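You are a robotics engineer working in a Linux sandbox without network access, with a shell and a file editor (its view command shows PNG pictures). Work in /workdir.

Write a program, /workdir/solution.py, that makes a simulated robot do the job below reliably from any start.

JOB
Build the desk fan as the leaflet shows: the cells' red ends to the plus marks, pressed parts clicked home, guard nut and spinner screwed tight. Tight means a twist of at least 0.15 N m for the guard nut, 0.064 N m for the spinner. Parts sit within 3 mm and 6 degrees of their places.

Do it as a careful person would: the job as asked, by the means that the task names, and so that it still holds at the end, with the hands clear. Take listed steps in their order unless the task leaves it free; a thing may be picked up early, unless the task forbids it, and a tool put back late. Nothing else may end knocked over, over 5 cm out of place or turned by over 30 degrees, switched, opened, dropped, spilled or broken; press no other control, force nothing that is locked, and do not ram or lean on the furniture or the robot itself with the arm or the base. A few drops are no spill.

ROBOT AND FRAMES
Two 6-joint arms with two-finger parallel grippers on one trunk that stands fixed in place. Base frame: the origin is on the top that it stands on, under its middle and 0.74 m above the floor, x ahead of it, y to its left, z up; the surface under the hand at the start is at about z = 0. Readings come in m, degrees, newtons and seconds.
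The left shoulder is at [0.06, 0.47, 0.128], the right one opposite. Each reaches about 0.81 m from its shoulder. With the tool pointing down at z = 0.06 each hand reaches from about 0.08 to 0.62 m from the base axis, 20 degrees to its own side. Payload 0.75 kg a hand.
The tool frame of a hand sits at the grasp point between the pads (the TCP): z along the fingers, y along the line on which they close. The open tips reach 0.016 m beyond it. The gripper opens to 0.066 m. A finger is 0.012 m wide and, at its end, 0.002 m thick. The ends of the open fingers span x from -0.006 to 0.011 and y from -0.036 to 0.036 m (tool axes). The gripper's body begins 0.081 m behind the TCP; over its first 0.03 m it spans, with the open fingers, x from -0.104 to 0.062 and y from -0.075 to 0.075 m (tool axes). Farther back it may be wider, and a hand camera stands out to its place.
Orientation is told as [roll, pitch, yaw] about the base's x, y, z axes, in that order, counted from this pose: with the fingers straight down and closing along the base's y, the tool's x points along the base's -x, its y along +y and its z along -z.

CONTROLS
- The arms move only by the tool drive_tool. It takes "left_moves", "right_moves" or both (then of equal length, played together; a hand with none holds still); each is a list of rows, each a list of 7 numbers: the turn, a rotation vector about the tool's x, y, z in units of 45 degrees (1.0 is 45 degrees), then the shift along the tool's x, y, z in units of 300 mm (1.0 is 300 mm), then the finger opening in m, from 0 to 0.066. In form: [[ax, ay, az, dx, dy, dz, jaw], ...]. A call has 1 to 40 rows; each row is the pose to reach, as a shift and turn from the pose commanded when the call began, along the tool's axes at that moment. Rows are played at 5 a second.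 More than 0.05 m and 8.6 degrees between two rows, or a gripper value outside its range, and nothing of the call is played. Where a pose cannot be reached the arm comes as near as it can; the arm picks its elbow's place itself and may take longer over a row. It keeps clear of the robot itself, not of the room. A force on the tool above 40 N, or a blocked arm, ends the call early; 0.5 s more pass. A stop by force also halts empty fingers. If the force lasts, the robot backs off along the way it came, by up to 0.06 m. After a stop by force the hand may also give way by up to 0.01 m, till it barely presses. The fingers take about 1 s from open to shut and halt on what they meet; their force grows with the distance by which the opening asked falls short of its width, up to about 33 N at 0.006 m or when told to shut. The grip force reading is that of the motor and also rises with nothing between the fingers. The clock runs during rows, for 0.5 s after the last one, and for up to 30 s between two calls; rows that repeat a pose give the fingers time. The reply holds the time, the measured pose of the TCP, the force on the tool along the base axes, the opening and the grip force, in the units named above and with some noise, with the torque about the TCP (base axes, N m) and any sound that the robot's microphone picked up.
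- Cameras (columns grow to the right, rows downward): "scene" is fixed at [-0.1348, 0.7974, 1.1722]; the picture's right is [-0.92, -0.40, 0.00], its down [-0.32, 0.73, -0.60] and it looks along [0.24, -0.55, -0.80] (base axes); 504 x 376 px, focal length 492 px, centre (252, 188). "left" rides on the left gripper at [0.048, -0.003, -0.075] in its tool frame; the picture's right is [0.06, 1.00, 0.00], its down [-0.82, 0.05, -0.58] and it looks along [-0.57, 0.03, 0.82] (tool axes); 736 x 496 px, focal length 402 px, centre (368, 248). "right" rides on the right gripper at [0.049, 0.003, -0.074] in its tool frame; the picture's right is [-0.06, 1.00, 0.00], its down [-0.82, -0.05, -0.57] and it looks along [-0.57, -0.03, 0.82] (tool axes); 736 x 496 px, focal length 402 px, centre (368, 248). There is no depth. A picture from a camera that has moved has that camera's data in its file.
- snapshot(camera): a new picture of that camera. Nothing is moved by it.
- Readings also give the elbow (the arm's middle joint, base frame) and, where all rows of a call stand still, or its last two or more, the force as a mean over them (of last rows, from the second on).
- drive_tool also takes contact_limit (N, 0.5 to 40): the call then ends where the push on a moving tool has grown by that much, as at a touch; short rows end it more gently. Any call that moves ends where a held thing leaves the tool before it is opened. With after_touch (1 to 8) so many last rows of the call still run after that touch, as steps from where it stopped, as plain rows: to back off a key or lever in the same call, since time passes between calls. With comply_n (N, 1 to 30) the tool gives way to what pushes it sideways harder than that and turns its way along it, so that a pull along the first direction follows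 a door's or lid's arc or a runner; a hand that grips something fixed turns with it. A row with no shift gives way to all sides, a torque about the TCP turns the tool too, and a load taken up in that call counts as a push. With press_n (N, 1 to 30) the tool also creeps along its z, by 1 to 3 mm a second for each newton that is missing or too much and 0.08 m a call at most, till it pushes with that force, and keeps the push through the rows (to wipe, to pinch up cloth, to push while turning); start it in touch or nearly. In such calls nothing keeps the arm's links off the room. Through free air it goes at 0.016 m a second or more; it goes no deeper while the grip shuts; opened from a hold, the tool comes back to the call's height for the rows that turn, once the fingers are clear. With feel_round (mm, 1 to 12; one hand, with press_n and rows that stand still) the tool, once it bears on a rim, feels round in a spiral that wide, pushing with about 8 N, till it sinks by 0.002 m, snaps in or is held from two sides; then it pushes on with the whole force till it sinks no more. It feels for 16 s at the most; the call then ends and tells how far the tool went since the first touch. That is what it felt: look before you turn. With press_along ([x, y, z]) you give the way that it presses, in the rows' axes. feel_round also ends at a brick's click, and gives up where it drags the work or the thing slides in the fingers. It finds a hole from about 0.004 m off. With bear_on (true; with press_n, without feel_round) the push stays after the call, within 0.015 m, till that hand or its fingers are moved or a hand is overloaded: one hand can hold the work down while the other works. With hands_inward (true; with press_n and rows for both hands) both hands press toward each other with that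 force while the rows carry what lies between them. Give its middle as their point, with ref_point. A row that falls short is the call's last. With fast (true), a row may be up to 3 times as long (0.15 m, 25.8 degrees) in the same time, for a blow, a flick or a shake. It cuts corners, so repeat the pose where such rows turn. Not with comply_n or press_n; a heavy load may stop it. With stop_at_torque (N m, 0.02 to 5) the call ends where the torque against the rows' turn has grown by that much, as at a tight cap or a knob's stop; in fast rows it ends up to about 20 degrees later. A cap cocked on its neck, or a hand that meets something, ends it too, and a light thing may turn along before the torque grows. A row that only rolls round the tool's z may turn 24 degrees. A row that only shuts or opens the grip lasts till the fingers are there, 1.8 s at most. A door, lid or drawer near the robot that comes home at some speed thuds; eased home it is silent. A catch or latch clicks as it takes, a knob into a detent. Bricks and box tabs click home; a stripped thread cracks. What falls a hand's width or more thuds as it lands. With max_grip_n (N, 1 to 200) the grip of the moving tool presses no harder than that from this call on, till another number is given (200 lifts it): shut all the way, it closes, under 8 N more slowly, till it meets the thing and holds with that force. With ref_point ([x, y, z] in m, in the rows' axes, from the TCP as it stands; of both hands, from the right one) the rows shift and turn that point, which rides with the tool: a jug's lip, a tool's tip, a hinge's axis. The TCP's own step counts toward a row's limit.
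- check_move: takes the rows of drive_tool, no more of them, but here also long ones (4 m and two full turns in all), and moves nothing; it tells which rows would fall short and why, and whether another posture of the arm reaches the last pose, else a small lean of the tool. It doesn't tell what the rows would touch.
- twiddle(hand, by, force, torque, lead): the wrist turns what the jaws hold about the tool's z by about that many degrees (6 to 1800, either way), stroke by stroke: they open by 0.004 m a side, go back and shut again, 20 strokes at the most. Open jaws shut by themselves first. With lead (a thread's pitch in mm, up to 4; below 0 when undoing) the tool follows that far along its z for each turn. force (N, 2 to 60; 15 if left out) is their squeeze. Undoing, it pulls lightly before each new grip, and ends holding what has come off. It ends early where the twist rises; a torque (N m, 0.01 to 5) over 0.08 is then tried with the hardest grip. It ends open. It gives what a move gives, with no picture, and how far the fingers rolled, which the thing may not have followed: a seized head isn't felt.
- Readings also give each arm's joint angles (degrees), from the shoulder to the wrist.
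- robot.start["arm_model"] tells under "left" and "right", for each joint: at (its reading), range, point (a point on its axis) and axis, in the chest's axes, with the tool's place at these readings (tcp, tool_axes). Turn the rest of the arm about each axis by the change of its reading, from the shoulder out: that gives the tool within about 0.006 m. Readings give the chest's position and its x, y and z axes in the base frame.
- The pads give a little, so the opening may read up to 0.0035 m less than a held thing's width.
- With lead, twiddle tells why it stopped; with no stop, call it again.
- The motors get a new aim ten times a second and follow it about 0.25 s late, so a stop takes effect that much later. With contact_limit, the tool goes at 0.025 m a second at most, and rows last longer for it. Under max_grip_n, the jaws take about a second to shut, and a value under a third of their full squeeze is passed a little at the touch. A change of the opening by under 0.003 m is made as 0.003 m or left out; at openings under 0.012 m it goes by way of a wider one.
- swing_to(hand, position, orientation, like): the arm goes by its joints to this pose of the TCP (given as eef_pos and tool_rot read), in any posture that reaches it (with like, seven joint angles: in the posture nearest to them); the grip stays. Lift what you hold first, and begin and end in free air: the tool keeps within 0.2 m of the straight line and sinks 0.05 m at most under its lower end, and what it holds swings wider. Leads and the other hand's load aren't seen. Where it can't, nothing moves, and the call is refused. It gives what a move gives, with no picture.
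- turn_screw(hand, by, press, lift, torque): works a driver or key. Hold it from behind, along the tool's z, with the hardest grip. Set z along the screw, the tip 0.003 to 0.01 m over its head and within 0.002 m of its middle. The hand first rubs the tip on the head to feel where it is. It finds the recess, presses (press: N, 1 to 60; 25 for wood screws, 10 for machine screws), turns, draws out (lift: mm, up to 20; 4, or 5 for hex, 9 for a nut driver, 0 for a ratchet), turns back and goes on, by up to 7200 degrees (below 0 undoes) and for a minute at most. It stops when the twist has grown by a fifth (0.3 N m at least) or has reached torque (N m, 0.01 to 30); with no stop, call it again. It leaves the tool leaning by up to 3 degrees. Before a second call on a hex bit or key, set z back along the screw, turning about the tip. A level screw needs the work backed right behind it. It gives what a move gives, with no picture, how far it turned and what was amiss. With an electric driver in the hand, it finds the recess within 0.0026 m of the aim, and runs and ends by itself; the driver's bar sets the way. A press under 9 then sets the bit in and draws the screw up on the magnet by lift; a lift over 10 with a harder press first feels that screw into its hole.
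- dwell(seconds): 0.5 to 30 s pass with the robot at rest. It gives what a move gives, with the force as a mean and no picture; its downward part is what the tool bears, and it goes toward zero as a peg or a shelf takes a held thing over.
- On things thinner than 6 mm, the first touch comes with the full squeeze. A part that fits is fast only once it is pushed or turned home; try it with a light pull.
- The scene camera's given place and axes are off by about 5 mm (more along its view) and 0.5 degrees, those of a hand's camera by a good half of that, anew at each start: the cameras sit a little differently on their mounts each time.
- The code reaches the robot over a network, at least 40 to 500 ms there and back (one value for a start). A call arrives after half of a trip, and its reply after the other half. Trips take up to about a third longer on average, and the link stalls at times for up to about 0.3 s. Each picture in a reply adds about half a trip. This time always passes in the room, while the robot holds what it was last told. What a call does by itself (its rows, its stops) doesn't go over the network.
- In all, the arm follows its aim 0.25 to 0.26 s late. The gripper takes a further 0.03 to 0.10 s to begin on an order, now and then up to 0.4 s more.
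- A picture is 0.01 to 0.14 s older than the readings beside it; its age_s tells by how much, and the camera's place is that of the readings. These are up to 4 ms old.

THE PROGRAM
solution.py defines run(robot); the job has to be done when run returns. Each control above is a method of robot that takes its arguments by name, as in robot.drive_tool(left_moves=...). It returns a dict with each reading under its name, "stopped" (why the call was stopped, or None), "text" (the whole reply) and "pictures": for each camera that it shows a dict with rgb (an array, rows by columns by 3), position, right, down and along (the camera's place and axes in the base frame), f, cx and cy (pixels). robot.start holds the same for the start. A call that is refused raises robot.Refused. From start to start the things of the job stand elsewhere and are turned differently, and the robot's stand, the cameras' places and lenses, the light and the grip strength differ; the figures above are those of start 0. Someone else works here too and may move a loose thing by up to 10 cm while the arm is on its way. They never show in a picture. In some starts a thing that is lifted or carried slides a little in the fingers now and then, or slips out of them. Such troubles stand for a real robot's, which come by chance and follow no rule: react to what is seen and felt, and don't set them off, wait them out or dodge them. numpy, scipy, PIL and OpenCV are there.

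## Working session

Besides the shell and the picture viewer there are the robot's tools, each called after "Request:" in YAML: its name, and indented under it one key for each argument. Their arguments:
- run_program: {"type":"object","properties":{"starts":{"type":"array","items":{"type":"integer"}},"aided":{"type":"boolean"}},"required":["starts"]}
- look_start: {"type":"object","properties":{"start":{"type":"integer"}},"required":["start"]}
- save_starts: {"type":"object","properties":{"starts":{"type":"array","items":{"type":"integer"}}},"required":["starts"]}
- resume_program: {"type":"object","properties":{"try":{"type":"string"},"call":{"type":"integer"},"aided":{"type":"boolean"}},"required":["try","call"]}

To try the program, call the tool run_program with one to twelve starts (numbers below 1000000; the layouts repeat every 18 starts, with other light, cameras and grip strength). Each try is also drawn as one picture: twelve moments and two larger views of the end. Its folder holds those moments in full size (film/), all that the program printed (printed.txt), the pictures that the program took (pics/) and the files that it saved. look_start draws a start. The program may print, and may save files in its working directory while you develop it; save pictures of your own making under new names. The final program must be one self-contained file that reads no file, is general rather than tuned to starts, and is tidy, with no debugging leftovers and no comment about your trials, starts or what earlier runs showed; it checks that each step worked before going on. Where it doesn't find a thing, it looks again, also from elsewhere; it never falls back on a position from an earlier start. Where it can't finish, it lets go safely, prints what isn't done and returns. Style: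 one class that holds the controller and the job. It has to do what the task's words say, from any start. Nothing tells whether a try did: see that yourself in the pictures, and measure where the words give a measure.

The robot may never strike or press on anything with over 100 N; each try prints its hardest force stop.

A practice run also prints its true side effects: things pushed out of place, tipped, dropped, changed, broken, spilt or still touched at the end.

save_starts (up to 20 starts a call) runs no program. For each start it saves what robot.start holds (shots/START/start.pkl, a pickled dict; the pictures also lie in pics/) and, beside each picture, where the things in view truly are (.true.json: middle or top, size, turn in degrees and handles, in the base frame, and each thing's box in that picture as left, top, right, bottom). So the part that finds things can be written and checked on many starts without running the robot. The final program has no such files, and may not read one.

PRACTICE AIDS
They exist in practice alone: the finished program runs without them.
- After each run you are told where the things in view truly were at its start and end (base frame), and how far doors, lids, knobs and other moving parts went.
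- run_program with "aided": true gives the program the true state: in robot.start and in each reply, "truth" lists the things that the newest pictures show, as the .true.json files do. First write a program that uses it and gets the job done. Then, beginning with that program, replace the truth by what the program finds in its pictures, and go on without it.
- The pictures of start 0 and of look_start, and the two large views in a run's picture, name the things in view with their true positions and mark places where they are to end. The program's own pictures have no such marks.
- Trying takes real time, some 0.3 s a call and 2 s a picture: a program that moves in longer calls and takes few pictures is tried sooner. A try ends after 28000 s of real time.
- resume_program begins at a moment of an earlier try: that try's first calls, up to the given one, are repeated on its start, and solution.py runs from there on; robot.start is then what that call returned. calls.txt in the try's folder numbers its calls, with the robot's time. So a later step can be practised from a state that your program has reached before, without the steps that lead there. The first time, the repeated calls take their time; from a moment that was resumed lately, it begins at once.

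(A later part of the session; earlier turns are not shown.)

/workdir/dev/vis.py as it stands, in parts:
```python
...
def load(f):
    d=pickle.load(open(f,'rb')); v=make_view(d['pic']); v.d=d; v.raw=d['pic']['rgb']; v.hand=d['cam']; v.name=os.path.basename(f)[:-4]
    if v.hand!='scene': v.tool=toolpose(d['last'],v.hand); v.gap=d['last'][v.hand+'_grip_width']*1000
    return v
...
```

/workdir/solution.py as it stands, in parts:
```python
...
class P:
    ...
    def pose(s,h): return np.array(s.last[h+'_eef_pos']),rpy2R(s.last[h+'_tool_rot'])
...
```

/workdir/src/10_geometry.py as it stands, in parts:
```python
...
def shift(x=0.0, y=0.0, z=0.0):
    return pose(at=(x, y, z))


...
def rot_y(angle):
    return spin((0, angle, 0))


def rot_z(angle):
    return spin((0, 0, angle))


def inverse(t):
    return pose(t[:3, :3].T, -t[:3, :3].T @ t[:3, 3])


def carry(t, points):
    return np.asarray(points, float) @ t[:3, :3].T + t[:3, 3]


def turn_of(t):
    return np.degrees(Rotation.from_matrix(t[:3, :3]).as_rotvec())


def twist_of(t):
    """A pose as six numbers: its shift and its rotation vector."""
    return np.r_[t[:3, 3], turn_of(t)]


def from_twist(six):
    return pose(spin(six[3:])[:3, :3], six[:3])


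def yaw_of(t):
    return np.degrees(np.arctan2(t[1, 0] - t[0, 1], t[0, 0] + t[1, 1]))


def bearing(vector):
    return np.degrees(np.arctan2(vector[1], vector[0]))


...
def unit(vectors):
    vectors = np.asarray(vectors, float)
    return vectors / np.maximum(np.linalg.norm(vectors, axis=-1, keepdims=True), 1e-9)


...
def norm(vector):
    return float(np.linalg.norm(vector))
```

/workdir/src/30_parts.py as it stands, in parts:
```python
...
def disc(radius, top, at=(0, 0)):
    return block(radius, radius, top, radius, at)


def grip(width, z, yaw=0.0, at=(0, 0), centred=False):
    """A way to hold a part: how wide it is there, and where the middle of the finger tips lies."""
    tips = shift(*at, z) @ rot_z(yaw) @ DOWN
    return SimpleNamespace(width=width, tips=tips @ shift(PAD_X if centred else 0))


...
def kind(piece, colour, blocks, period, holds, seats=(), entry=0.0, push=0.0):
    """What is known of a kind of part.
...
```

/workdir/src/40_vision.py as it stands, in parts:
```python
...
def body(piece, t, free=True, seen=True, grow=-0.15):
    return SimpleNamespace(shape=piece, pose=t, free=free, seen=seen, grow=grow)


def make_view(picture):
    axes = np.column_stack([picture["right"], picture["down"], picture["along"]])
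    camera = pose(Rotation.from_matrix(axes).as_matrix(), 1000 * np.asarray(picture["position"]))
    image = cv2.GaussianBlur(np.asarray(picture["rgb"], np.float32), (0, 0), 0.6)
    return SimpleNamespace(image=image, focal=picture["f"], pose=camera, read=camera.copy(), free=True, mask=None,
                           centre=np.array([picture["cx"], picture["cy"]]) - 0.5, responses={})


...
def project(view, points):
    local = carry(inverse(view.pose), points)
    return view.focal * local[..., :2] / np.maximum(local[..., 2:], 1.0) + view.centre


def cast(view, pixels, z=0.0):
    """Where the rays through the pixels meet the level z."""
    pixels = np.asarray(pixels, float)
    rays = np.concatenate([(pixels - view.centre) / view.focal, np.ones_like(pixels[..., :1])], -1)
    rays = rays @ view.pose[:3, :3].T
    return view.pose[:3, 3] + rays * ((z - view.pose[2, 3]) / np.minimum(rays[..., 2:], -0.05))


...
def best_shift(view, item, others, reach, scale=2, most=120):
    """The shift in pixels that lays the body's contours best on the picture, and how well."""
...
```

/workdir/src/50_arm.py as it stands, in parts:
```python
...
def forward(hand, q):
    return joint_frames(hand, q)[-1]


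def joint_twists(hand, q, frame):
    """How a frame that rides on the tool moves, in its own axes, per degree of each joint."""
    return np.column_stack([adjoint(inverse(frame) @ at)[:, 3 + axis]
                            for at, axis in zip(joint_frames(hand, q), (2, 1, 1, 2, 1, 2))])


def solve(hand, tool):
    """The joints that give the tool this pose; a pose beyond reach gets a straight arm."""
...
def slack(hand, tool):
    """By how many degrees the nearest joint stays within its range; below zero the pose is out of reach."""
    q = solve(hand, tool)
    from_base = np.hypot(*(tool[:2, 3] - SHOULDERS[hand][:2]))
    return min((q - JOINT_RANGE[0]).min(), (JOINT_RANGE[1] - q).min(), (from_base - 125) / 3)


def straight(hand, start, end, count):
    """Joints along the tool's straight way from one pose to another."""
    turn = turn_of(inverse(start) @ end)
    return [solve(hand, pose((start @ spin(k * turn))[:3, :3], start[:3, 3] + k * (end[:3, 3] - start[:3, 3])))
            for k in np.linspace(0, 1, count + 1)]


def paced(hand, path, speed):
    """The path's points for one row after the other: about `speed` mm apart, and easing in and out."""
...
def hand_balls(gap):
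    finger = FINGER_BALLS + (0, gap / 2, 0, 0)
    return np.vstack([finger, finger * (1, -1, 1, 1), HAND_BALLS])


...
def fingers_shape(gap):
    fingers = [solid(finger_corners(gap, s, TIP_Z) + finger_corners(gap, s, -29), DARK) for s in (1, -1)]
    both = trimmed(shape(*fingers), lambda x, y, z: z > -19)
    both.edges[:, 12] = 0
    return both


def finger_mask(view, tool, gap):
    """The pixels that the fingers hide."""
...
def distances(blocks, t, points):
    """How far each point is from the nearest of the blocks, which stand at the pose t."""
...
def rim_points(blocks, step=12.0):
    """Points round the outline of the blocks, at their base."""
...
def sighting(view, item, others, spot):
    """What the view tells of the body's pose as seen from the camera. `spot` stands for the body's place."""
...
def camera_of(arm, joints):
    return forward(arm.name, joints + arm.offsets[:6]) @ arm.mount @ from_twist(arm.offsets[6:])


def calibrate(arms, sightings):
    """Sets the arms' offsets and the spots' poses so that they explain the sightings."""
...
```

```bash
cd /workdir; cat > src/60_builder.py <<'EOF'
# ---------------------------------------------------------------- the robot and the job

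ON_MAT = (40, 40, 0.3, 0.1, 0.1, 30)
POLE = np.array([disc(52, 900)])
PARENTS = {"pod": "yoke", "back guard": "pod", "nut": "pod", "propeller": "pod", "spinner": "pod",
           "front guard": "back guard", "clip": "back guard", "cap": "front guard"}


def upright(t, z=0.0):
    return shift(*t[:2, 3], z) @ rot_z(yaw_of(t))


def raised(t, height):
    return shift(z=height) @ t


class FanBuilder:
    def __init__(self, robot):
        self.robot, self.reply = robot, robot.start
        self.arms = [self.new_arm(name) for name in SHOULDERS]
        self.parts, self.sightings, self.heard = [], [], []
        self.leaflet = None

    # ------------------------------------------------------------ readings and plain moves

    def new_arm(self, name):
        read = self.read_tool(name)
        return SimpleNamespace(name=name, mount=inverse(read) @ make_view(self.reply["pictures"][name]).pose,
                               offsets=np.zeros(12), doubt=np.diag(OFFSET_SIGMAS ** 2), aim=read, adrift=True,
                               lead=PLAY.copy(), heading=np.zeros(6), jaw=WIDEST, part=None, grip=None)

    def call(self, control, **arguments):
        self.reply = getattr(self.robot, control)(**arguments)
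        self.heard += [str(value) for key, value in self.reply.items() if "sound" in key or "heard" in key]

    def read_tool(self, name):
        rot = Rotation.from_euler("xyz", self.reply[name + "_tool_rot"], degrees=True).as_matrix()
        return pose(rot, 1000 * np.array(self.reply[name + "_eef_pos"])) @ DOWN

    def read_joints(self, arm):
        return solve(arm.name, self.read_tool(arm.name))

    def joints(self, arm):
        return self.read_joints(arm) + arm.offsets[:6]

    def tool(self, arm):
        """Where the tool truly is."""
        return forward(arm.name, self.joints(arm))

    def gap(self, arm):
        return 1000 * self.reply[arm.name + "_grip_width"]

    def play(self, arm, aims, **options):
        """Commands one tool pose a row. False tells that the arm was stopped or fell short."""
        steps, last = [], arm.aim
        for aim in aims:
            move = twist_of(inverse(last) @ aim)
            count = int(np.ceil(max(norm(move[:3]) / 49, norm(move[3:]) / 8.4, 0.5)))
            steps += [last @ from_twist(move * k / count) for k in range(1, count + 1)]
            last = aim
        for first in range(0, len(steps), 40):
            moves = [twist_of(inverse(arm.aim) @ step) for step in steps[first:first + 40]]
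            rows = [np.r_[move[3:] / 45, move[:3] / 300, arm.jaw / 1000].tolist() for move in moves]
            self.call("drive_tool", **{arm.name + "_moves": rows}, **options)
            arm.aim = steps[first + len(rows) - 1]
            if self.reply["stopped"] or any("as far as" in key for key in self.reply):
                arm.aim, arm.adrift = self.read_tool(arm.name), True
                return False
        return True

    def take_command(self, arm):
        """Makes the commanded pose known again after a call that changed it by itself."""
        read = self.read_tool(arm.name)
        self.call("swing_to", hand=arm.name, position=(read[:3, 3] / 1000).tolist(),
                  orientation=Rotation.from_matrix((read @ DOWN)[:3, :3]).as_euler("xyz", degrees=True).tolist())
        arm.aim, arm.adrift = read, False

    def follow(self, arm, path, rest=1, free=True):
        """Takes the joints along a path, leading each by the play that friction gives it."""
        here, aims = self.joints(arm), []
        for q in path:
            moving = np.abs(q - here) > STILL
            arm.heading, here = np.where(moving, np.sign(q - here), arm.heading), np.where(moving, q, here)
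            aims.append(here - arm.offsets[:6] + np.where(arm.heading > 0, arm.lead[1], arm.lead[0]))
        done = self.play(arm, [forward(arm.name, aim) for aim in aims + aims[-1:] * rest])
        if done and free and rest and not arm.adrift:
            side = (arm.heading > 0).astype(int), np.arange(6)
            learnt = arm.lead[side] + 0.7 * (aims[-1] - self.read_joints(arm) - arm.lead[side])
            arm.lead[side] = np.clip(learnt, PLAY[side] - 1.0, PLAY[side] + 1.0)
        return done

    def glide(self, arm, goal, speed=12, rest=1, free=True):
        """Takes the tool straight to a pose."""
        start = self.tool(arm)
        count = 1 + int(norm(goal[:3, 3] - start[:3, 3]) / 15 + norm(turn_of(inverse(start) @ goal)) / 10)
        return self.follow(arm, paced(arm.name, straight(arm.name, start, goal, count), speed), rest, free)

    def sink(self, arm, goal, within=0.35, most=5):
        """Comes down on a pose in ever shorter steps, each of which corrects the one before."""
        above = self.tool(arm)[2, 3] - goal[2, 3]
        if above > 10:
            self.glide(arm, raised(goal, 6))
        for step in range(most):
            height = self.tool(arm)[2, 3] - goal[2, 3]
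            self.glide(arm, raised(goal, 2 if height > 4 else 0))
            miss = self.tool(arm)[:3, 3] - goal[:3, 3]
            if norm(miss[:2]) < within and abs(miss[2]) < 1.0:
                return True
        return False

    def set_jaw(self, arm, width, **options):
        arm.jaw = float(np.clip(width, 0, WIDEST))
        self.play(arm, [arm.aim] * 2, **options)

    def push(self, arm, goal, force, rows=6):
        """Bears down toward a pose with a force that grows to so many N, without a side load."""
        q = solve(arm.name, goal)
        down = joint_twists(arm.name, q, shift(*carry(goal, (PAD_X, 0, TIP_Z))))[2] * -np.degrees(1) / 1000
        give = np.degrees(down * force / STIFFNESS)
        play = np.where(np.abs(down) > 0.05, np.where(down > 0, arm.lead[1], arm.lead[0]), arm.lead.mean(0))
        start, end = solve(arm.name, arm.aim), q - arm.offsets[:6] + play + give
        return self.play(arm, [forward(arm.name, start + (end - start) * min(k / rows, 1)) for k in range(1, rows + 3)])

    # ------------------------------------------------------------ keeping clear

    def clearance(self, arm, tool, gap, held=None, ignore=()):
        """The least distance of the hand and of a held (part, pose in the hand) from the things round it."""
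        balls = hand_balls(gap)
        if held:
            points = carry(held[1], rim_points(held[0].kind.blocks))
            balls = np.vstack([balls, np.c_[points, np.zeros(len(points))]])
        points = carry(tool, balls[:, :3])
        things = [(p.kind.blocks, p.pose) for p in self.parts
                  if p.pose is not None and p not in ignore and p is not arm.part and (not held or p is not held[0])]
        room = np.min([distances(*thing, points) for thing in things + [(POLE, np.eye(4))]], axis=0)
        if self.leaflet is not None:
            room = np.minimum(room, (np.c_[points, np.ones(len(points))] @ self.leaflet.T).max(1))
        return (room - balls[:, 3]).min()

    def lifted(self, arm, tool, level):
        """The pose raised to a level, and drawn toward the shoulder as far as it takes to reach there."""
        high = raised(tool, max(level - tool[2, 3], 0))
        inward = unit(np.r_[SHOULDERS[arm.name][:2] - tool[:2, 3], 0])
        for pull in range(0, 200, 10):
            if solve(arm.name, shift(*pull * inward) @ high)[2] > JOINT_RANGE[0, 2]:
                return shift(*pull * inward) @ high
        return tool

    def travel(self, arm, goal, rest=2):
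        """Goes up, over and down to a pose by the lowest way that is clear."""
        if arm.adrift:
            self.take_command(arm)
        start, held = self.tool(arm), arm.part and (arm.part, arm.grip)
        ways = []
        for level in (0, 70, 100, 130, 160, 190, 220, 250, 280):
            ends = [self.lifted(arm, end, level) for end in (start, goal)]
            over = np.linspace(*[solve(arm.name, end) for end in ends], 16)
            tools = [forward(arm.name, q) for q in over]
            room = min(min(self.clearance(arm, tool, WIDEST, held), tool[2, 3] - 30) for tool in tools)
            ways.append((min(room, 25) - level / 100, ends, over))
            if room >= 25:
                break
        _, ends, over = max(ways, key=lambda way: way[0])
        legs = [straight(arm.name, start, ends[0], 6), over, straight(arm.name, ends[1], goal, 6)]
        return self.follow(arm, [q for leg in legs if np.ptp(leg, axis=0).max() > 0.01 or leg is over
                                 for q in paced(arm.name, leg, 35)], rest)

    def park(self, arm):
        self.travel(arm, shift(*(SHOULDERS[arm.name] * (1, 0.93, 0) + (220, 0, 200))) @ DOWN, rest=0)

    # ------------------------------------------------------------ looking

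    def look(self, arm):
        view = make_view(self.robot.snapshot(camera=arm.name)["pictures"][arm.name])
        view.arm, view.joints, view.gap = arm, self.read_joints(arm), self.gap(arm)
        return self.orient(view)

    def orient(self, view):
        """Gives the view the camera's pose as the present calibration has it."""
        arm = view.arm
        view.tool, view.read = forward(arm.name, view.joints + arm.offsets[:6]), camera_of(arm, view.joints)
        slopes = np.c_[joint_twists(arm.name, view.joints + arm.offsets[:6], view.read), np.eye(6)]
        view.sigmas = np.sqrt(np.diag(slopes @ arm.doubt @ slopes.T) + (1.5 * SIGHT_SIGMAS) ** 2)
        view.pose = view.read.copy()
        view.mask = finger_mask(view, view.tool, view.gap)
        return view

    def scenery(self, *without):
        return [body(p.kind.shape, p.pose, free=False, grow=1.5) for p in self.parts
                if p.pose is not None and p not in without]

    def sight(self, view, part, reach=12, keep=True):
        """Fits a part that stands on the mat to the view, from where it is believed to be."""
        item, others = body(part.kind.shape, part.pose), self.scenery(part)
        view.pose = view.read.copy()
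        if reach > 12:
            middle = carry(item.pose, (0, 0, part.kind.height / 2))
            pixels, _ = best_shift(view, item, others, reach)
            item.pose = shift(*cast(view, project(view, middle) + pixels, middle[2]) - middle) @ item.pose
        ties = [tie(None, item, upright(item.pose, part.pose[2, 3]), ON_MAT), tie(None, view, view.read, view.sigmas)]
        found = fit([(view, item)], ties, others, (12, 6, 3) if view.sigmas[3:].max() < 1 else (16, 12, 8, 5, 3))[0]
        found.pose, found.body = upright(view.read @ inverse(view.pose) @ item.pose, part.pose[2, 3]), item
        if keep and found.share > 0.6 and found.count > 40:
            self.sightings.append(sighting(view, item, others, part.spot))
        return found

    def sight_fingers(self, view):
        """Finds the camera's place in the hand from the fingers in the picture."""
        view.mask, view.pose = None, view.read.copy()
        item = body(fingers_shape(view.gap), view.tool, free=False)
        pixels, _ = best_shift(view, item, [], 36)
        view.pose = view.pose @ shift(*-pixels / 4)
        found = fit([(view, item)], [tie(None, view, view.read, OFFSET_SIGMAS[6:])], reaches=(16, 10, 6, 3))[0]
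        if found.share > 0.7:
            self.sightings.append(sighting(view, item, [], None))
        return found


EOF
cat > dev/devkit.py <<'EOF'
# ---- dev only
import pickle, time, sys, os
np.set_printoptions(suppress=True, linewidth=200, precision=2)
TRUE = {'weighted foot':'foot','long cell':'cell','battery lid':'lid','speed knob':'knob','yoke':'yoke','motor pod':'pod','back guard':'back guard','guard nut':'nut','three-blade propeller':'propeller','spinner':'spinner','front guard':'front guard','rim clip':'clip','centre cap':'cap'}
class Spy:
    def __init__(s, robot): s._r = robot; s.start = robot.start; s.Refused = robot.Refused; s.n = 0; s.shot = None; s.log = []
    def __getattr__(s, name):
        def f(**kw):
            s.n += 1
            r = getattr(s._r, name)(**kw)
            if name == 'snapshot': s.shot = r
            else:
                s.log.append((s.n, name, kw, {k: v for k, v in r.items() if k not in ('pictures', 'truth')}))
                extra = {k: v for k, v in r.items() if v and not (k.startswith(('left_', 'right_', 'chest')) or 'joints allow' in k or k in ('text', 'clock', 'pictures', 'truth'))}
                if extra: print('   #%d %s %s' % (s.n, name, str(extra)[:400]))
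            return r
        return f
class Dev(FanBuilder):
    def __init__(s, robot):
        s.shots = 0; s.tag = ''; s.t0 = time.time()
        super().__init__(Spy(robot))
    def look(s, arm):
        v = super().look(arm); s.shots += 1; v.name = '%03d_%s_%s' % (s.shots, arm.name[0], s.tag); v.truth = s.robot.shot.get('truth')
        p = s.robot.shot['pictures'][arm.name]; v.raw = p['rgb']
        pickle.dump(dict(pic=p, arm={k: x for k, x in vars(arm).items() if k != 'part'}, held=arm.part and arm.part.name, joints=v.joints, gap=v.gap, truth=v.truth, n=s.robot.n,
                         parts=[(q.name, q.state, q.pose) for q in s.parts], tools={a.name: s.tool(a) for a in s.arms}), open(v.name + '.pkl', 'wb'))
        return v
    def say(s, *a): print('[%d t%.0f r%.0f]' % (s.robot.n, s.reply['clock'], time.time() - s.t0), *a, flush=True)
    def checkpoint(s, name):
        st = {k: v for k, v in vars(s).items() if k not in ('robot', 'reply', 't0')}
        pickle.dump(st, open('cp_%s.pkl' % name, 'wb')); s.say('checkpoint', name)
    def restore(s, path):
        vars(s).update(pickle.load(open(path, 'rb')))
        for p in s.parts: p.kind = KIT[p.name]
    def finish(s): pickle.dump(s.robot.log, open('log.pkl', 'wb'))
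EOF
cat > dev/build.sh <<'EOF'
#!/bin/bash
# usage: build.sh [experiment.py]
cd /workdir
if [ -n "$1" ]; then cat src/[1-6]*.py dev/devkit.py dev/$1 > solution.py; else cat src/[1-7]*.py > solution.py; fi
python -m py_compile solution.py && wc -l solution.py
EOF
chmod +x dev/build.sh
cat > dev/e1.py <<'EOF'
class Part(SimpleNamespace):
    __eq__ = object.__eq__; __hash__ = object.__hash__
def tp(t): return shift(t['centre'][0]*1000, t['centre'][1]*1000, 4 if t['name']=='long cell' and t['centre'][2]>.011 else 0) @ rot_z(t['yaw'])
class E(Dev):
    def learn(s, truth):
        for t in truth or []:
            if t['name'] in TRUE and not any(p.name == TRUE[t['name']] and norm((p.true - tp(t))[:2, 3]) < 12 for p in s.parts):
                s.parts.append(Part(name=TRUE[t['name']], kind=KIT[TRUE[t['name']]], pose=tp(t), true=tp(t), state='loose', spot=SimpleNamespace(pose=tp(t))))
    def vantage(s, arm, target, dist, yaw, lean, pitch=0):
        az = bearing(np.array(target) - SHOULDERS[arm.name])
        R = rot_z(az) @ rot_y(-pitch) @ rot_z(yaw) @ DOWN @ rot_y(lean)
        cam = R @ arm.mount
        ray = cam[:3, :3] @ unit([0, -0.2, 1])
        return shift(*(np.array(target) - ray * dist - cam[:3, 3])) @ R
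    def survey(s):
        s.learn(s.reply.get('truth')); views = []
        s.leaflet = np.array([[-.81, 0, .59, .81 * 440], [0, 1, 0, -290], [0, -1, 0, -200], [0, 0, 1, -270]])
        for arm in s.arms: s.park(arm)
        foot = [p for p in s.parts if p.name == 'foot'][0]
        for arm, sg in zip(s.arms, (1, -1)):
            s.tag = 'survey'; mine = []
            for x, y, d, yaw, lean, pitch in ((470, 400, 380, 0, 10, 0), (260, 330, 330, 60, 0, 0), (150, 170, 350, 0, 10, 0), (240, 60, 330, -70, 15, 0), (400, 120, 330, -140, 20, 15), (400, 100, 350, -20, 0, 0)):
                goal = s.vantage(arm, (x, sg * y, 0), d, sg * yaw, lean, pitch)
                if slack(arm.name, goal) < 0 or s.clearance(arm, goal, 66) < 20: s.say('skip', x, y, slack(arm.name, goal), s.clearance(arm, goal, 66)); continue
                s.travel(arm, goal); v = s.look(arm); s.learn(v.truth); mine.append(v)
            c = foot.pose[:3, 3]
            for yaw, lean, pitch, d in ((0, 0, 10, 200), (90, 10, 20, 180), (150, 0, 30, 170), (-90, 10, 20, 180)):
                for extra in (0, 10, 20, 30):
                    goal = s.vantage(arm, c, d, sg * yaw, lean, pitch + extra)
                    if slack(arm.name, goal) > 0 and s.clearance(arm, goal, 66) > 25:
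                        s.tag = 'foot'; s.travel(arm, goal); mine.append(s.look(arm)); break
            s.park(arm); views += mine
            s.say('fingers', [round(s.sight_fingers(s.orient(v)).share, 2) for v in mine[:4]])
        fing = list(s.sightings)
        calibrate(s.arms, s.sightings)
        for rnd in range(2):
            s.sightings = list(fing)
            for v in views:
                s.orient(v)
                for p in s.parts:
                    if p.name == 'foot' or (rnd and p.name in ('back guard', 'front guard')):
                        px = project(v, p.pose[:3, 3])
                        if 30 < px[0] < 706 and 20 < px[1] < 400: s.sight(v, p, 70 if rnd == 0 else 14)
            calibrate(s.arms, s.sightings)
            for p in s.parts:
                if any(x.spot is p.spot for x in s.sightings): p.pose = upright(p.spot.pose)
            s.say('calib', [(x.arm.name[0], int(x.misfit)) for x in s.sightings])
            for a in s.arms: s.say(a.name, a.offsets, np.sqrt(np.diag(a.doubt)))
        for p in s.parts:
            if any(x.spot is p.spot for x in s.sightings): s.say(p.name, twist_of(inverse(p.true) @ p.spot.pose))
def run(robot):
    s = E(robot); s.survey(); s.checkpoint('survey')
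    # closed-loop accuracy in free air
    rng = np.random.default_rng(0)
    for arm, sg in zip(s.arms, (1, -1)):
        for k in range(6):
            goal = shift(rng.uniform(170, 260), sg * rng.uniform(0, 30 if k % 2 else 250), rng.uniform(120, 180)) @ rot_z(-sg * 70 + rng.uniform(-120, 120)) @ DOWN
            s.travel(arm, raised(goal, 25)); e0 = twist_of(inverse(raised(goal, 25)) @ s.tool(arm)); n = s.robot.n
            ok = s.sink(arm, goal); s.say(arm.name, 'travel', e0, 'sink', ok, s.robot.n - n, twist_of(inverse(goal) @ s.tool(arm)))
        s.say(arm.lead); s.park(arm)
    s.finish()
EOF
dev/build.sh e1.py
```

```text
1120 solution.py
```

Request:
run_program:
  starts: [4,2]
  aided: true

```text
start 4: the program crashed; ended at 96 s after 42 calls; force stops 0; side effects: none; picture: runs/007_start4/film.png
truly, at the start (base frame, m): weighted foot middle [0.329, 0.073, 0.017], turned 83.0 degrees; back guard middle [0.415, 0.255, 0.022], turned -90.0 degrees; three-blade propeller middle [0.316, 0.471, 0.01], turned -84.0 degrees; front guard middle [0.382, -0.102, 0.021], turned -86.0 degrees; long cell middle [0.104, 0.201, 0.009], turned 167.0 degrees; long cell middle [0.2, 0.137, 0.009], turned -23.0 degrees; battery lid middle [0.107, 0.285, 0.009], turned -97.0 degrees; speed knob middle [0.442, 0.139, 0.007], turned 112.0 degrees; yoke middle [0.389, -0.25, 0.029], turned -173.0 degrees; motor pod middle [0.298, -0.269, 0.044], turned -111.0 degrees; guard nut middle [0.216, -0.155, 0.006], turned -6.0 degrees; spinner middle [0.384, -0.319, 0.008], turned -83.0 degrees; rim clip middle [0.33, -0.339, 0.007], turned -152.0 degrees; rim clip middle [0.485, -0.207, 0.007], turned -155.0 degrees; centre cap middle [0.547,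 -0.205, 0.005], turned -38.0 degrees; yoke rest middle [0.275, -0.065, 0.006], turned -90.0 degrees
truly, at the end (base frame, m): weighted foot middle [0.329, 0.073, 0.017], turned 83.0 degrees; back guard middle [0.415, 0.255, 0.022], turned -90.0 degrees; three-blade propeller middle [0.316, 0.471, 0.01], turned -84.0 degrees; front guard middle [0.382, -0.102, 0.021], turned -86.0 degrees; long cell middle [0.104, 0.201, 0.009], turned 167.0 degrees; long cell middle [0.2, 0.137, 0.009], turned -23.0 degrees; battery lid middle [0.107, 0.285, 0.009], turned -97.0 degrees; speed knob middle [0.442, 0.139, 0.007], turned 112.0 degrees; yoke middle [0.389, -0.25, 0.029], turned -173.0 degrees; motor pod middle [0.298, -0.269, 0.044], turned -111.0 degrees; guard nut middle [0.216, -0.155, 0.006], turned -6.0 degrees; spinner middle [0.384, -0.319, 0.008], turned -83.0 degrees; rim clip middle [0.33, -0.339, 0.007], turned -152.0 degrees; rim clip middle [0.485, -0.207, 0.007], turned -155.0 degrees; centre cap middle [0.547, -0.205, 0.005], turned -38.0 degrees; scent cap middle [0.365, 0.615, 0.007], turned -90.0 degrees
[23 t51 r25] fingers [np.float64(0.99), np.float64(0.99), np.float64(1.0), np.float64(0.97)]
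[42 t96 r47] fingers [np.float64(1.0), np.float64(1.0), np.float64(0.99), np.float64(1.0)]
[42 t96 r50] calib [('l', 0), ('l', 0), ('l', 0), ('l', 0), ('r', 0), ('r', 0), ('r', 0), ('r', 0), ('l', 1), ('l', 0), ('l', 1), ('l', 1), ('l', 4), ('l', 3), ('l', 1), ('r', 0), ('r', 0), ('r', 0), ('r', 0), ('r', 1), ('r', 0)]
[42 t96 r50] left [ 0.16  0.18 -0.39  0.51  2.34  0.27  1.56 -1.18 -5.41  0.04 -0.2  -0.04] [0.12 0.15 0.19 0.08 0.13 0.15 0.19 0.11 0.12 0.06 0.09 0.03]
[42 t96 r50] right [ 0.5   0.32 -0.24 -0.47  0.34 -0.01  0.37  2.05 -4.49  0.08 -0.03  0.04] [0.09 0.18 0.3  0.08 0.17 0.17 0.16 0.11 0.11 0.06 0.08 0.03]
[42 t96 r54] calib [('l', 0), ('l', 0), ('l', 0), ('l', 0), ('r', 0), ('r', 0), ('r', 0), ('r', 0), ('l', 0), ('l', 2), ('l', 1), ('l', 1), ('l', 0), ('l', 2), ('l', 1), ('l', 0), ('l', 0), ('l', 1), ('l', 0), ('l', 2), ('l', 1), ('l', 1), ('l', 3), ('l', 0), ('l', 3), ('r', 1), ('r', 0), ('r', 0), ('r', 0), ('r', 0), ('r', 0), ('r', 1), ('r', 0), ('r', 1), ('r', 0), ('r', 1), ('r', 2)]
[42 t96 r54] left [ 0.2   0.05 -0.39  0.47  2.38  0.35  1.53 -1.14 -5.4   0.07 -0.18 -0.03] [0.07 0.1  0.13 0.05 0.08 0.1  0.13 0.09 0.11 0.04 0.06 0.03]
[42 t96 r54] right [ 0.49  0.29 -0.35 -0.45  0.45  0.01  0.37  2.05 -4.49  0.08 -0.03  0.04] [0.05 0.11 0.19 0.06 0.14 0.1  0.13 0.09 0.11 0.05 0.06 0.03]
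[42 t96 r54] foot [ 1.61  3.51  0.82 -0.11 -0.05  0.81]
[42 t96 r54] back guard [-2.3  -5.06 -0.16  0.08  0.08  0.37]
[42 t96 r54] front guard [-2.49 -2.41 -0.46  0.08  0.06  0.16]
Traceback (most recent call last):
  File "solution.py", line 1111, in run
    s = E(robot); s.survey(); s.checkpoint('survey')
                              ~~~~~~~~~~~~^^^^^^^^^^
  File "solution.py", line 1055, in checkpoint
    pickle.dump(st, open('cp_%s.pkl' % name, 'wb')); s.say('checkpoint', name)
    ~~~~~~~~~~~^^^^^^^^^^^^^^^^^^^^^^^^^^^^^^^^^^^^
_pickle.PicklingError: Can't pickle <class '<run_path>.Part'>: import of module '<run_path>' failed

start 2: the program crashed; ended at 97 s after 44 calls; force stops 0; side effects: none; picture: runs/007_start2/film.png
truly, at the start (base frame, m): weighted foot middle [0.243, 0.025, 0.017], turned 66.0 degrees; back guard middle [0.415, 0.205, 0.022], turned -90.0 degrees; three-blade propeller middle [0.542, 0.433, 0.01], turned 103.0 degrees; front guard middle [0.398, -0.169, 0.021], turned -87.0 degrees; long cell middle [0.21, 0.385, 0.009], turned 10.0 degrees; long cell middle [0.341, 0.364, 0.009], turned 178.0 degrees; battery lid middle [0.125, 0.17, 0.009], turned 4.0 degrees; speed knob middle [0.445, 0.352, 0.007], turned -139.0 degrees; yoke middle [0.426, 0.071, 0.029], turned 157.0 degrees; motor pod middle [0.338, -0.326, 0.044], turned 0.0 degrees; guard nut middle [0.392, -0.402, 0.006], turned 171.0 degrees; spinner middle [0.529, -0.3, 0.008], turned 127.0 degrees; centre cap middle [0.523, -0.403, 0.005], turned 89.0 degrees; long cell rest middle [0.275, 0.155, 0.004], turned -90.0 degrees; desk fan leaflet middle [0.589, 0.02, 0.133], turned -90.0 degrees; yoke rest middle [0.275, -0.115, 0.006], turned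 -90.0 degrees
truly, at the end (base frame, m): weighted foot middle [0.243, 0.025, 0.017], turned 66.0 degrees; back guard middle [0.415, 0.205, 0.022], turned -90.0 degrees; three-blade propeller middle [0.542, 0.433, 0.01], turned 103.0 degrees; front guard middle [0.398, -0.169, 0.021], turned -87.0 degrees; long cell middle [0.21, 0.385, 0.009], turned 10.0 degrees; long cell middle [0.341, 0.364, 0.009], turned 178.0 degrees; battery lid middle [0.125, 0.17, 0.009], turned 4.0 degrees; speed knob middle [0.445, 0.352, 0.007], turned -139.0 degrees; yoke middle [0.426, 0.071, 0.029], turned 157.0 degrees; motor pod middle [0.338, -0.326, 0.044], turned 0.0 degrees; guard nut middle [0.392, -0.402, 0.006], turned 171.0 degrees; spinner middle [0.529, -0.3, 0.008], turned 127.0 degrees; rim clip middle [0.269, -0.21, 0.007], turned -166.0 degrees; centre cap middle [0.523, -0.403, 0.005], turned 89.0 degrees; scent pad middle [0.31, 0.53, 0.005], turned -90.0 degrees; scent cap middle [0.365, 0.565, 0.007], turned -90.0 degrees
[23 t49 r24] fingers [np.float64(0.98), np.float64(0.98), np.float64(0.99), np.float64(0.98)]
[44 t97 r48] fingers [np.float64(0.99), np.float64(1.0), np.float64(0.99), np.float64(0.99)]
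[44 t97 r52] calib [('l', 0), ('l', 0), ('l', 0), ('l', 0), ('r', 0), ('r', 1), ('r', 0), ('r', 1), ('l', 0), ('l', 1), ('l', 1), ('l', 1), ('l', 0), ('l', 1), ('l', 1), ('r', 1), ('r', 2), ('r', 0), ('r', 1), ('r', 0), ('r', 1), ('r', 2), ('r', 1)]
[44 t97 r52] left [-0.68 -0.02  0.44  1.51 -0.9  -3.39  0.98  0.08  1.81  0.08 -0.09  0.05] [0.09 0.14 0.18 0.07 0.12 0.13 0.15 0.1  0.1  0.06 0.08 0.03]
[44 t97 r52] right [-1.07 -0.01 -0.07  2.34  1.06 -0.37  0.15  3.47  2.62  0.   -0.19  0.22] [0.08 0.14 0.2  0.07 0.12 0.12 0.14 0.09 0.1  0.05 0.07 0.03]
[44 t97 r56] calib [('l', 0), ('l', 1), ('l', 1), ('l', 0), ('r', 1), ('r', 1), ('r', 1), ('r', 1), ('l', 1), ('l', 1), ('l', 0), ('l', 2), ('l', 0), ('l', 0), ('l', 0), ('l', 0), ('l', 1), ('l', 1), ('l', 0), ('l', 1), ('l', 1), ('l', 1), ('l', 0), ('l', 1), ('r', 0), ('r', 0), ('r', 1), ('r', 0), ('r', 1), ('r', 0), ('r', 0), ('r', 0), ('r', 0), ('r', 0), ('r', 1), ('r', 1), ('r', 0), ('r', 0), ('r', 1)]
[44 t97 r56] left [-0.72 -0.06  0.34  1.52 -0.84 -3.54  1.13  0.1   1.81  0.09 -0.18  0.04] [0.06 0.1  0.13 0.05 0.09 0.09 0.12 0.08 0.1  0.04 0.06 0.03]
[44 t97 r56] right [-1.1  -0.16  0.04  2.35  1.05 -0.47  0.19  3.5   2.61  0.03 -0.22  0.21] [0.05 0.09 0.14 0.05 0.1  0.09 0.12 0.08 0.1  0.04 0.06 0.03]
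[44 t97 r56] foot [ 0.95  1.01  0.72 -0.06  0.01 -0.23]
[44 t97 r56] back guard [ 0.17  0.18 -0.43  0.04  0.   -0.26]
[44 t97 r56] front guard [-0.15 -1.38 -0.16  0.04 -0.05 -0.12]
Traceback (most recent call last):
  File "solution.py", line 1111, in run
    s = E(robot); s.survey(); s.checkpoint('survey')
                              ~~~~~~~~~~~~^^^^^^^^^^
  File "solution.py", line 1055, in checkpoint
    pickle.dump(st, open('cp_%s.pkl' % name, 'wb')); s.say('checkpoint', name)
    ~~~~~~~~~~~^^^^^^^^^^^^^^^^^^^^^^^^^^^^^^^^^^^^
_pickle.PicklingError: Can't pickle <class '<run_path>.Part'>: import of module '<run_path>' failed
```

```bash
cd /workdir; python - <<'EOF'
s=open('src/60_builder.py').read()
s=s.replace('''        things = [(p.kind.blocks, p.pose) for p in self.parts
                  if p.pose is not None and p not in ignore and p is not arm.part and (not held or p is not held[0])]
''','''        things = [(p.kind.blocks, p.pose) for p in self.standing(*ignore, held and held[0])]
''')
s=s.replace('''        return [body(p.kind.shape, p.pose, free=False, grow=1.5) for p in self.parts
                if p.pose is not None and p not in without]
''','''        return [body(p.kind.shape, p.pose, free=False, grow=1.5) for p in self.standing(*without)]
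''')
s=s.replace('''    def clearance(self''','''    def standing(self, *without):
        """The things on the mat or in the fan, but for those named."""
        return [p for p in self.parts if p.state in ("loose", "fitted") and all(p is not other for other in without)]

    def clearance(self''')
s+='''    def sight_held(self, view, sigmas=(2, 0.4, 2, 2, 4, 2), reaches=(16, 10, 6, 3)):
        """Measures how the part lies in the hand."""
        arm = view.arm
        view.pose, view.free = view.read.copy(), False
        item = body(arm.part.kind.shape, view.tool @ arm.grip)
        about = inverse(arm.grip) @ shift(PAD_X, 0, TIP_Z - 2)
        found = fit([(view, item)], [tie(None, item, item.pose, sigmas, about)], reaches=reaches)[0]
        found.grip, found.body, view.free = inverse(view.tool) @ item.pose, item, True
        return found

    def sight_fan(self, view, reaches=(10, 6, 3)):
        """Fits the fan as far as it is built, and moves it to where the hand sees it."""
        arm, view.pose = view.arm, view.read.copy()
        built = [p for p in self.parts if p.state == "fitted"]
        bodies = {id(p): body(p.kind.shape, p.pose) for p in built}
        ties = [tie(None, view, view.read, view.sigmas)]
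        for p in built:
            if p.parent is None:
                ties.append(tie(None, bodies[id(p)], upright(p.pose), (3, 3, 0.3, 0.1, 0.1, 3)))
            else:
                ties.append(tie(bodies[id(p.parent)], bodies[id(p)], inverse(p.parent.pose) @ p.pose, p.sigmas))
        held = [body(arm.part.kind.shape, view.tool @ arm.grip, free=False, grow=1.0)] if arm.part else []
        found = fit([(view, item) for item in bodies.values()], ties, held, reaches, most=350)
        for p, own in zip(built, found):
            own.pose, own.body, own.part = view.read @ inverse(view.pose) @ bodies[id(p)].pose, bodies[id(p)], p
        return found

    # ------------------------------------------------------------ handling

    def grasp_pose(self, hold, lean):
        """The tool's pose in the part's frame, with the fingers leaning about the line on which they close."""
        return raised(hold.tips, 5 * abs(np.sin(np.radians(lean)))) @ rot_y(lean) @ shift(-PAD_X, 0, -TIP_Z)

    def opening_for(self, arm, part, hold, tool):
        """The jaw opening that leaves most room round the fingers, and that room."""
        rooms = [(min(min(self.clearance(arm, raised(tool, up), gap, ignore=[part]) for up in (0, 15)), (gap - hold.width) / 2), gap)
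                 for gap in np.minimum(hold.width + np.array([20, 12, 7]), WIDEST)]
        return max(rooms)[::-1]

    def choose(self, part, goals, leans=(0,)):
        """The best hand and grip to take the part to one of the goal poses, or None."""
        plans = []
        for arm in self.arms:
            for hold in part.kind.grips:
                for lean in leans:
                    grasp = self.grasp_pose(hold, lean)
                    tool = part.pose @ grasp
                    reach = min(slack(arm.name, tool), slack(arm.name, raised(tool, 35)))
                    if reach < 0:
                        continue
                    turns = ALL_ROUND if part.kind.period == 0 else np.arange(0, 360, part.kind.period)
                    ease = max(min(slack(arm.name, raised(goal @ rot_z(turn) @ grasp, up)) for up in (0, part.kind.entry + 25))
                               for goal in goals for turn in turns[::3 if len(turns) > 6 else 1])
                    gap, room = self.opening_for(arm, part, hold, tool)
                    if ease > 0 and room > 1.5:
                        score = (min(room, 8) + min(reach, 20) / 5 + min(ease, 20) / 5 - abs(lean) / 3
                                 - abs(solve(arm.name, tool)[5]) / 100)
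                        plans.append(SimpleNamespace(score=score, arm=arm, hold=hold, grasp=grasp, gap=gap))
        return max(plans, key=lambda plan: plan.score, default=None)

    def pick(self, part, plan):
        arm = plan.arm
        over = max(part.kind.height + 8 - carry(plan.grasp, (PAD_X, 0, TIP_Z))[2], 15) if part.name != "yoke" else 15
        over = min(over, 25)
        arm.jaw = WIDEST
        self.travel(arm, self.lifted(arm, part.pose @ plan.grasp, (part.pose @ plan.grasp)[2, 3] + 60))
        found = self.sight(self.look(arm), part, 40)
        self.report("pick far", part, found)
        part.pose = self.same_way(part, found.pose)
        arm.jaw = plan.gap
        self.glide(arm, raised(part.pose @ plan.grasp, over), speed=20, rest=2)
        found = self.sight(self.look(arm), part)
        self.report("pick near", part, found)
        part.pose = self.same_way(part, found.pose)
        self.sink(arm, part.pose @ plan.grasp, within=0.5)
        before = self.tool(arm)
        self.set_jaw(arm, 0)
        self.play(arm, [arm.aim] * 2)
        self.say("gap", self.gap(arm), self.reply[arm.name + "_finger_force"], "miss", twist_of(inverse(part.pose @ plan.grasp) @ before), "moved", twist_of(inverse(before) @ self.tool(arm)))
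        arm.part, arm.grip, part.state = part, inverse(before) @ part.pose, "held"
        arm.grip[1, 3] = inverse(plan.grasp)[1, 3]
        self.glide(arm, raised(self.tool(arm), 35), rest=2)
        found = self.sight_held(self.look(arm))
        self.say("held", found.share, found.count, twist_of(inverse(shift(PAD_X, 0, 15)) @ found.grip @ inverse(arm.grip) @ shift(PAD_X, 0, 15)), "gap", self.gap(arm), self.reply[arm.name + "_ft_force"])
        return found

    def same_way(self, part, seen):
        """A round part keeps the turn that it was given, since none can be seen."""
        return seen if part.kind.period else shift(*seen[:3, 3]) @ rot_z(yaw_of(part.pose))

    def best_turn(self, arm, goal):
        """Of the turns in which the held part fits its goal, the one that suits the arm best."""
        part = arm.part
        turns = ALL_ROUND if part.kind.period == 0 else np.arange(0, 360, part.kind.period)

        def score(turn):
            tool = goal @ rot_z(turn) @ inverse(arm.grip)
            reach = min(slack(arm.name, raised(tool, up)) for up in (0, part.kind.entry + 25))
            room = self.clearance(arm, raised(tool, 8), self.gap(arm) + 8)
            return min(reach, 12) + 10 * min(reach, 0) + min(room, 6) - abs(solve(arm.name, tool)[5]) / 60
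        return rot_z(max(turns, key=score))

    def let_go(self, arm, by=14):
        self.set_jaw(arm, self.gap(arm) + by)
        arm.part = None

    def set_down(self, arm, goal):
        part = arm.part
        goal = goal @ self.best_turn(arm, goal)
        tool = goal @ inverse(arm.grip)
        self.travel(arm, raised(tool, 25))
        self.sink(arm, raised(tool, 2), within=1.0)
        self.glide(arm, raised(tool, -1.5), free=False)
        part.pose, part.state, part.spot = upright(self.tool(arm) @ arm.grip), "loose", SimpleNamespace(pose=goal)
        self.let_go(arm)
        self.glide(arm, raised(self.tool(arm), 45), speed=20, rest=2)


'''
open('src/60_builder.py','w').write(s)
s=open('dev/devkit.py').read()
s=s.replace("print('   #%d %s %s' % (s.n, name, str(extra)[:400]))","print('   #%d %s %s' % (s.n, name, str(extra)[:500]), file=OUT, flush=True)")
s=s.replace("*a, flush=True)","*[round(float(x), 2) if isinstance(x, float) else x for x in a], file=OUT, flush=True)")
s=s.replace("class Spy:","OUT = open('dev.txt', 'a')\nclass Spy:")
s+='''    def report(s, what, part, f): s.say(what, part.name, 'share %.2f outline %.2f n %d' % (f.share, f.outline, f.count), twist_of(inverse(part.pose) @ f.pose)[[0, 1, 5]])
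'''
open('dev/devkit.py','w').write(s)
s=open('dev/e1.py').read()
s=s[s.index('def tp'):s.index('def run')].replace('Part(','SimpleNamespace(').replace("state='loose',","state='loose', parent=None,")
s=s.replace("            s.say('fingers', [round(s.sight_fingers(s.orient(v)).share, 2) for v in mine[:4]])","            [s.sight_fingers(s.orient(v)) for v in mine[:2]]")
s=s.replace("            s.say('calib', [(x.arm.name[0], int(x.misfit)) for x in s.sightings])\n            for a in s.arms: s.say(a.name, a.offsets, np.sqrt(np.diag(a.doubt)))\n","        for a in s.arms: s.say(a.name, a.offsets, max(x.misfit for x in s.sightings))\n")
s+='''    def part(s, name, state='loose'): return [p for p in s.parts if p.name == name and p.state == state][0]
    def other(s, arm): return s.arms[arm is s.arms[0]]
    def observe(s, arm, target, tag, dist=215, pitch=42):
        o = s.other(arm); goal = s.vantage(o, target, dist, 0, 0, pitch); o.jaw = 66
        if norm((goal - s.tool(o))[:3, 3]) > 25: s.travel(o, goal)
        t = s.tag; s.tag = t + '_' + tag; v = s.look(o); s.tag = t
    def status(s, arm, goal, what):
        d = s.tool(arm) @ arm.grip; A = rot_z(-s.joints(arm)[0])[:3, :3]
        s.say(what, 'off', A @ (d[:3, 3] - goal[:3, 3]), A @ turn_of(d @ inverse(goal)), 'F', np.round(A @ s.reply[arm.name + '_ft_force'], 1), 'gap', s.gap(arm))
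    def refit(s, arm, goal_of):
        v = s.look(arm); h = s.sight_held(v, (1, .25, 1, .7, 1.5, 1), (8, 5, 3))
        s.say('  held %.2f %d' % (h.share, h.count), twist_of(inverse(arm.grip) @ h.grip))
        if h.share > .5: arm.grip = h.grip if arm.part.kind.period else h.grip @ rot_z(-yaw_of(inverse(arm.grip) @ h.grip))
        old = goal_of(); F = s.sight_fan(v)
        for f in F: f.part.pose = f.pose
        s.say('  fan', ' '.join('%s %.2f/%d' % (f.part.name, f.share, f.count) for f in F), twist_of(inverse(old) @ goal_of()))
    def line_up(s, name, k=0, watch=True):
        part = s.part(name); foot = s.part('foot', 'fitted'); s.tag = name.replace(' ', '')
        parent = s.part(PARENTS.get(name, 'foot'), 'fitted'); seat = part.kind.seats[k]
        plan = s.choose(part, [foot.pose @ seat]); arm = plan.arm
        s.say('---', name, arm.name, plan.gap); s.park(s.other(arm))
        s.pick(part, plan)
        seat = seat @ s.best_turn(arm, foot.pose @ seat)
        part.parent, part.seat, part.sigmas = parent, seat, (.3, .3, .5, .3, .3, .5)
        goal_of = lambda: upright(parent.pose @ inverse(parent.seat) @ seat, seat[2, 3])
        tool = lambda up: raised(goal_of(), up) @ inverse(arm.grip)
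        e = part.kind.entry
        s.travel(arm, tool(e + 22)); s.refit(arm, goal_of)
        if watch: s.observe(arm, carry(goal_of(), (0, 0, e + 5)), 'high')
        s.sink(arm, tool(e + 7)); s.refit(arm, goal_of)
        s.sink(arm, tool(e + 2)); s.status(arm, goal_of(), 'lined up')
        return arm, part, goal_of(), tool
    def done(s, arm, part, goal, by=14, watch=True):
        s.push(arm, s.tool(arm), 0, 3)
        part.pose, part.state = goal, 'fitted'
        s.let_go(arm, by); s.glide(arm, raised(s.tool(arm), 45), speed=20, rest=2)
        F = s.sight_fan(s.look(arm))
        for f in F: f.part.pose = f.pose
        s.say('  after', ' '.join('%s %.2f/%d' % (f.part.name, f.share, f.count) for f in F), 'rel', twist_of(inverse(part.seat) @ inverse(s.part('foot', 'fitted').pose) @ part.pose))
        if watch: s.observe(arm, goal[:3, 3], 'done')
        s.checkpoint(s.tag + str(len([p for p in s.parts if p.name == part.name and p.state == 'fitted'])))
    def press_in(s, name, k=0, by=14, forces=(5, 10, 15, 20, 25, 29), watch=True):
        arm, part, goal, tool = s.line_up(name, k, watch)
        for up in np.arange(part.kind.entry - 2, -1, -3):
            s.glide(arm, tool(up), free=False); s.status(arm, goal, 'in %.0f' % up)
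            if s.tool(arm)[2, 3] > tool(up)[2, 3] + 4: break
        for force in forces:
            n = len(s.robot.log); at = tool(s.tool(arm)[2, 3] - tool(0)[2, 3])
            s.push(arm, at, force, 3); s.status(arm, goal, 'push %d' % force)
            if 'click' in s.reply['text']: break
        if watch: s.observe(arm, goal[:3, 3], 'pressed')
        s.done(arm, part, goal, by, watch)
'''
open('dev/aided.py','w').write(s)
EOF
cat > dev/build.sh <<'EOF'
#!/bin/bash
# usage: build.sh [dev files...]
cd /workdir
if [ -n "$1" ]; then (cat src/[1-6]*.py dev/devkit.py; for f in "$@"; do cat dev/$f; done) > solution.py; else cat src/[1-7]*.py > solution.py; fi
python -m py_compile solution.py && wc -l solution.py
EOF
cat > dev/e1.py <<'EOF'
def run(robot):
    s = E(robot)
    try:
        s.survey(); s.checkpoint('survey')
        foot = s.part('foot'); s.tag = 'foot'
        site = shift(215, 45) @ rot_z(180)
        plan = s.choose(foot, [site], (0, 15, -15))
        s.pick(foot, plan); s.set_down(plan.arm, site)
        f = s.sight(s.look(plan.arm), foot, 30); s.report('set', foot, f)
        foot.pose, foot.state, foot.seat = f.pose, 'fitted', np.eye(4); s.checkpoint('foot')
        s.press_in('cell', 0, by=5); s.press_in('cell', 1, by=5)
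        s.press_in('lid'); s.press_in('knob')
    finally: s.finish()
EOF
dev/build.sh aided.py e1.py
```

```text
1293 solution.py
```

Request:
run_program:
  starts: [2]
  aided: true

```text
start 2: the program ran to its end; ended at 354 s after 231 calls; force stops 0; side effects: none; picture: runs/008_start2/film.png
truly, at the start (base frame, m): weighted foot middle [0.243, 0.025, 0.017], turned 66.0 degrees; back guard middle [0.415, 0.205, 0.022], turned -90.0 degrees; three-blade propeller middle [0.542, 0.433, 0.01], turned 103.0 degrees; front guard middle [0.398, -0.169, 0.021], turned -87.0 degrees; long cell middle [0.21, 0.385, 0.009], turned 10.0 degrees; long cell middle [0.341, 0.364, 0.009], turned 178.0 degrees; battery lid middle [0.125, 0.17, 0.009], turned 4.0 degrees; speed knob middle [0.445, 0.352, 0.007], turned -139.0 degrees; yoke middle [0.426, 0.071, 0.029], turned 157.0 degrees; motor pod middle [0.338, -0.326, 0.044], turned 0.0 degrees; guard nut middle [0.392, -0.402, 0.006], turned 171.0 degrees; spinner middle [0.529, -0.3, 0.008], turned 127.0 degrees; centre cap middle [0.523, -0.403, 0.005], turned 89.0 degrees; long cell rest middle [0.275, 0.155, 0.004], turned -90.0 degrees; desk fan leaflet middle [0.589, 0.02, 0.133], turned -90.0 degrees; yoke rest middle [0.275, -0.115, 0.006], turned -90.0 degrees
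truly, at the end (base frame, m): weighted foot middle [0.215, 0.045, 0.017], turned -179.0 degrees; back guard middle [0.415, 0.205, 0.022], turned -90.0 degrees; three-blade propeller middle [0.542, 0.433, 0.01], turned 103.0 degrees; front guard middle [0.398, -0.169, 0.021], turned -87.0 degrees; battery lid middle [0.215, 0.075, 0.024], turned 0.0 degrees; speed knob middle [0.168, -0.009, 0.029], turned 138.0 degrees; yoke middle [0.426, 0.071, 0.029], turned 157.0 degrees; motor pod middle [0.338, -0.326, 0.044], turned 0.0 degrees; guard nut middle [0.392, -0.402, 0.006], turned 171.0 degrees; spinner middle [0.529, -0.3, 0.008], turned 127.0 degrees; rim clip middle [0.269, -0.21, 0.007], turned -166.0 degrees; rim clip middle [0.2, -0.215, 0.007], turned -107.0 degrees; centre cap middle [0.523, -0.403, 0.005], turned 89.0 degrees; yoke rest middle [0.275, -0.115, 0.006], turned -90.0 degrees; long cell rest middle [0.275, 0.155, 0.004], turned -90.0 degrees; desk fan leaflet middle [0.589, 0.02, 0.133], turned -90.0 degrees
```

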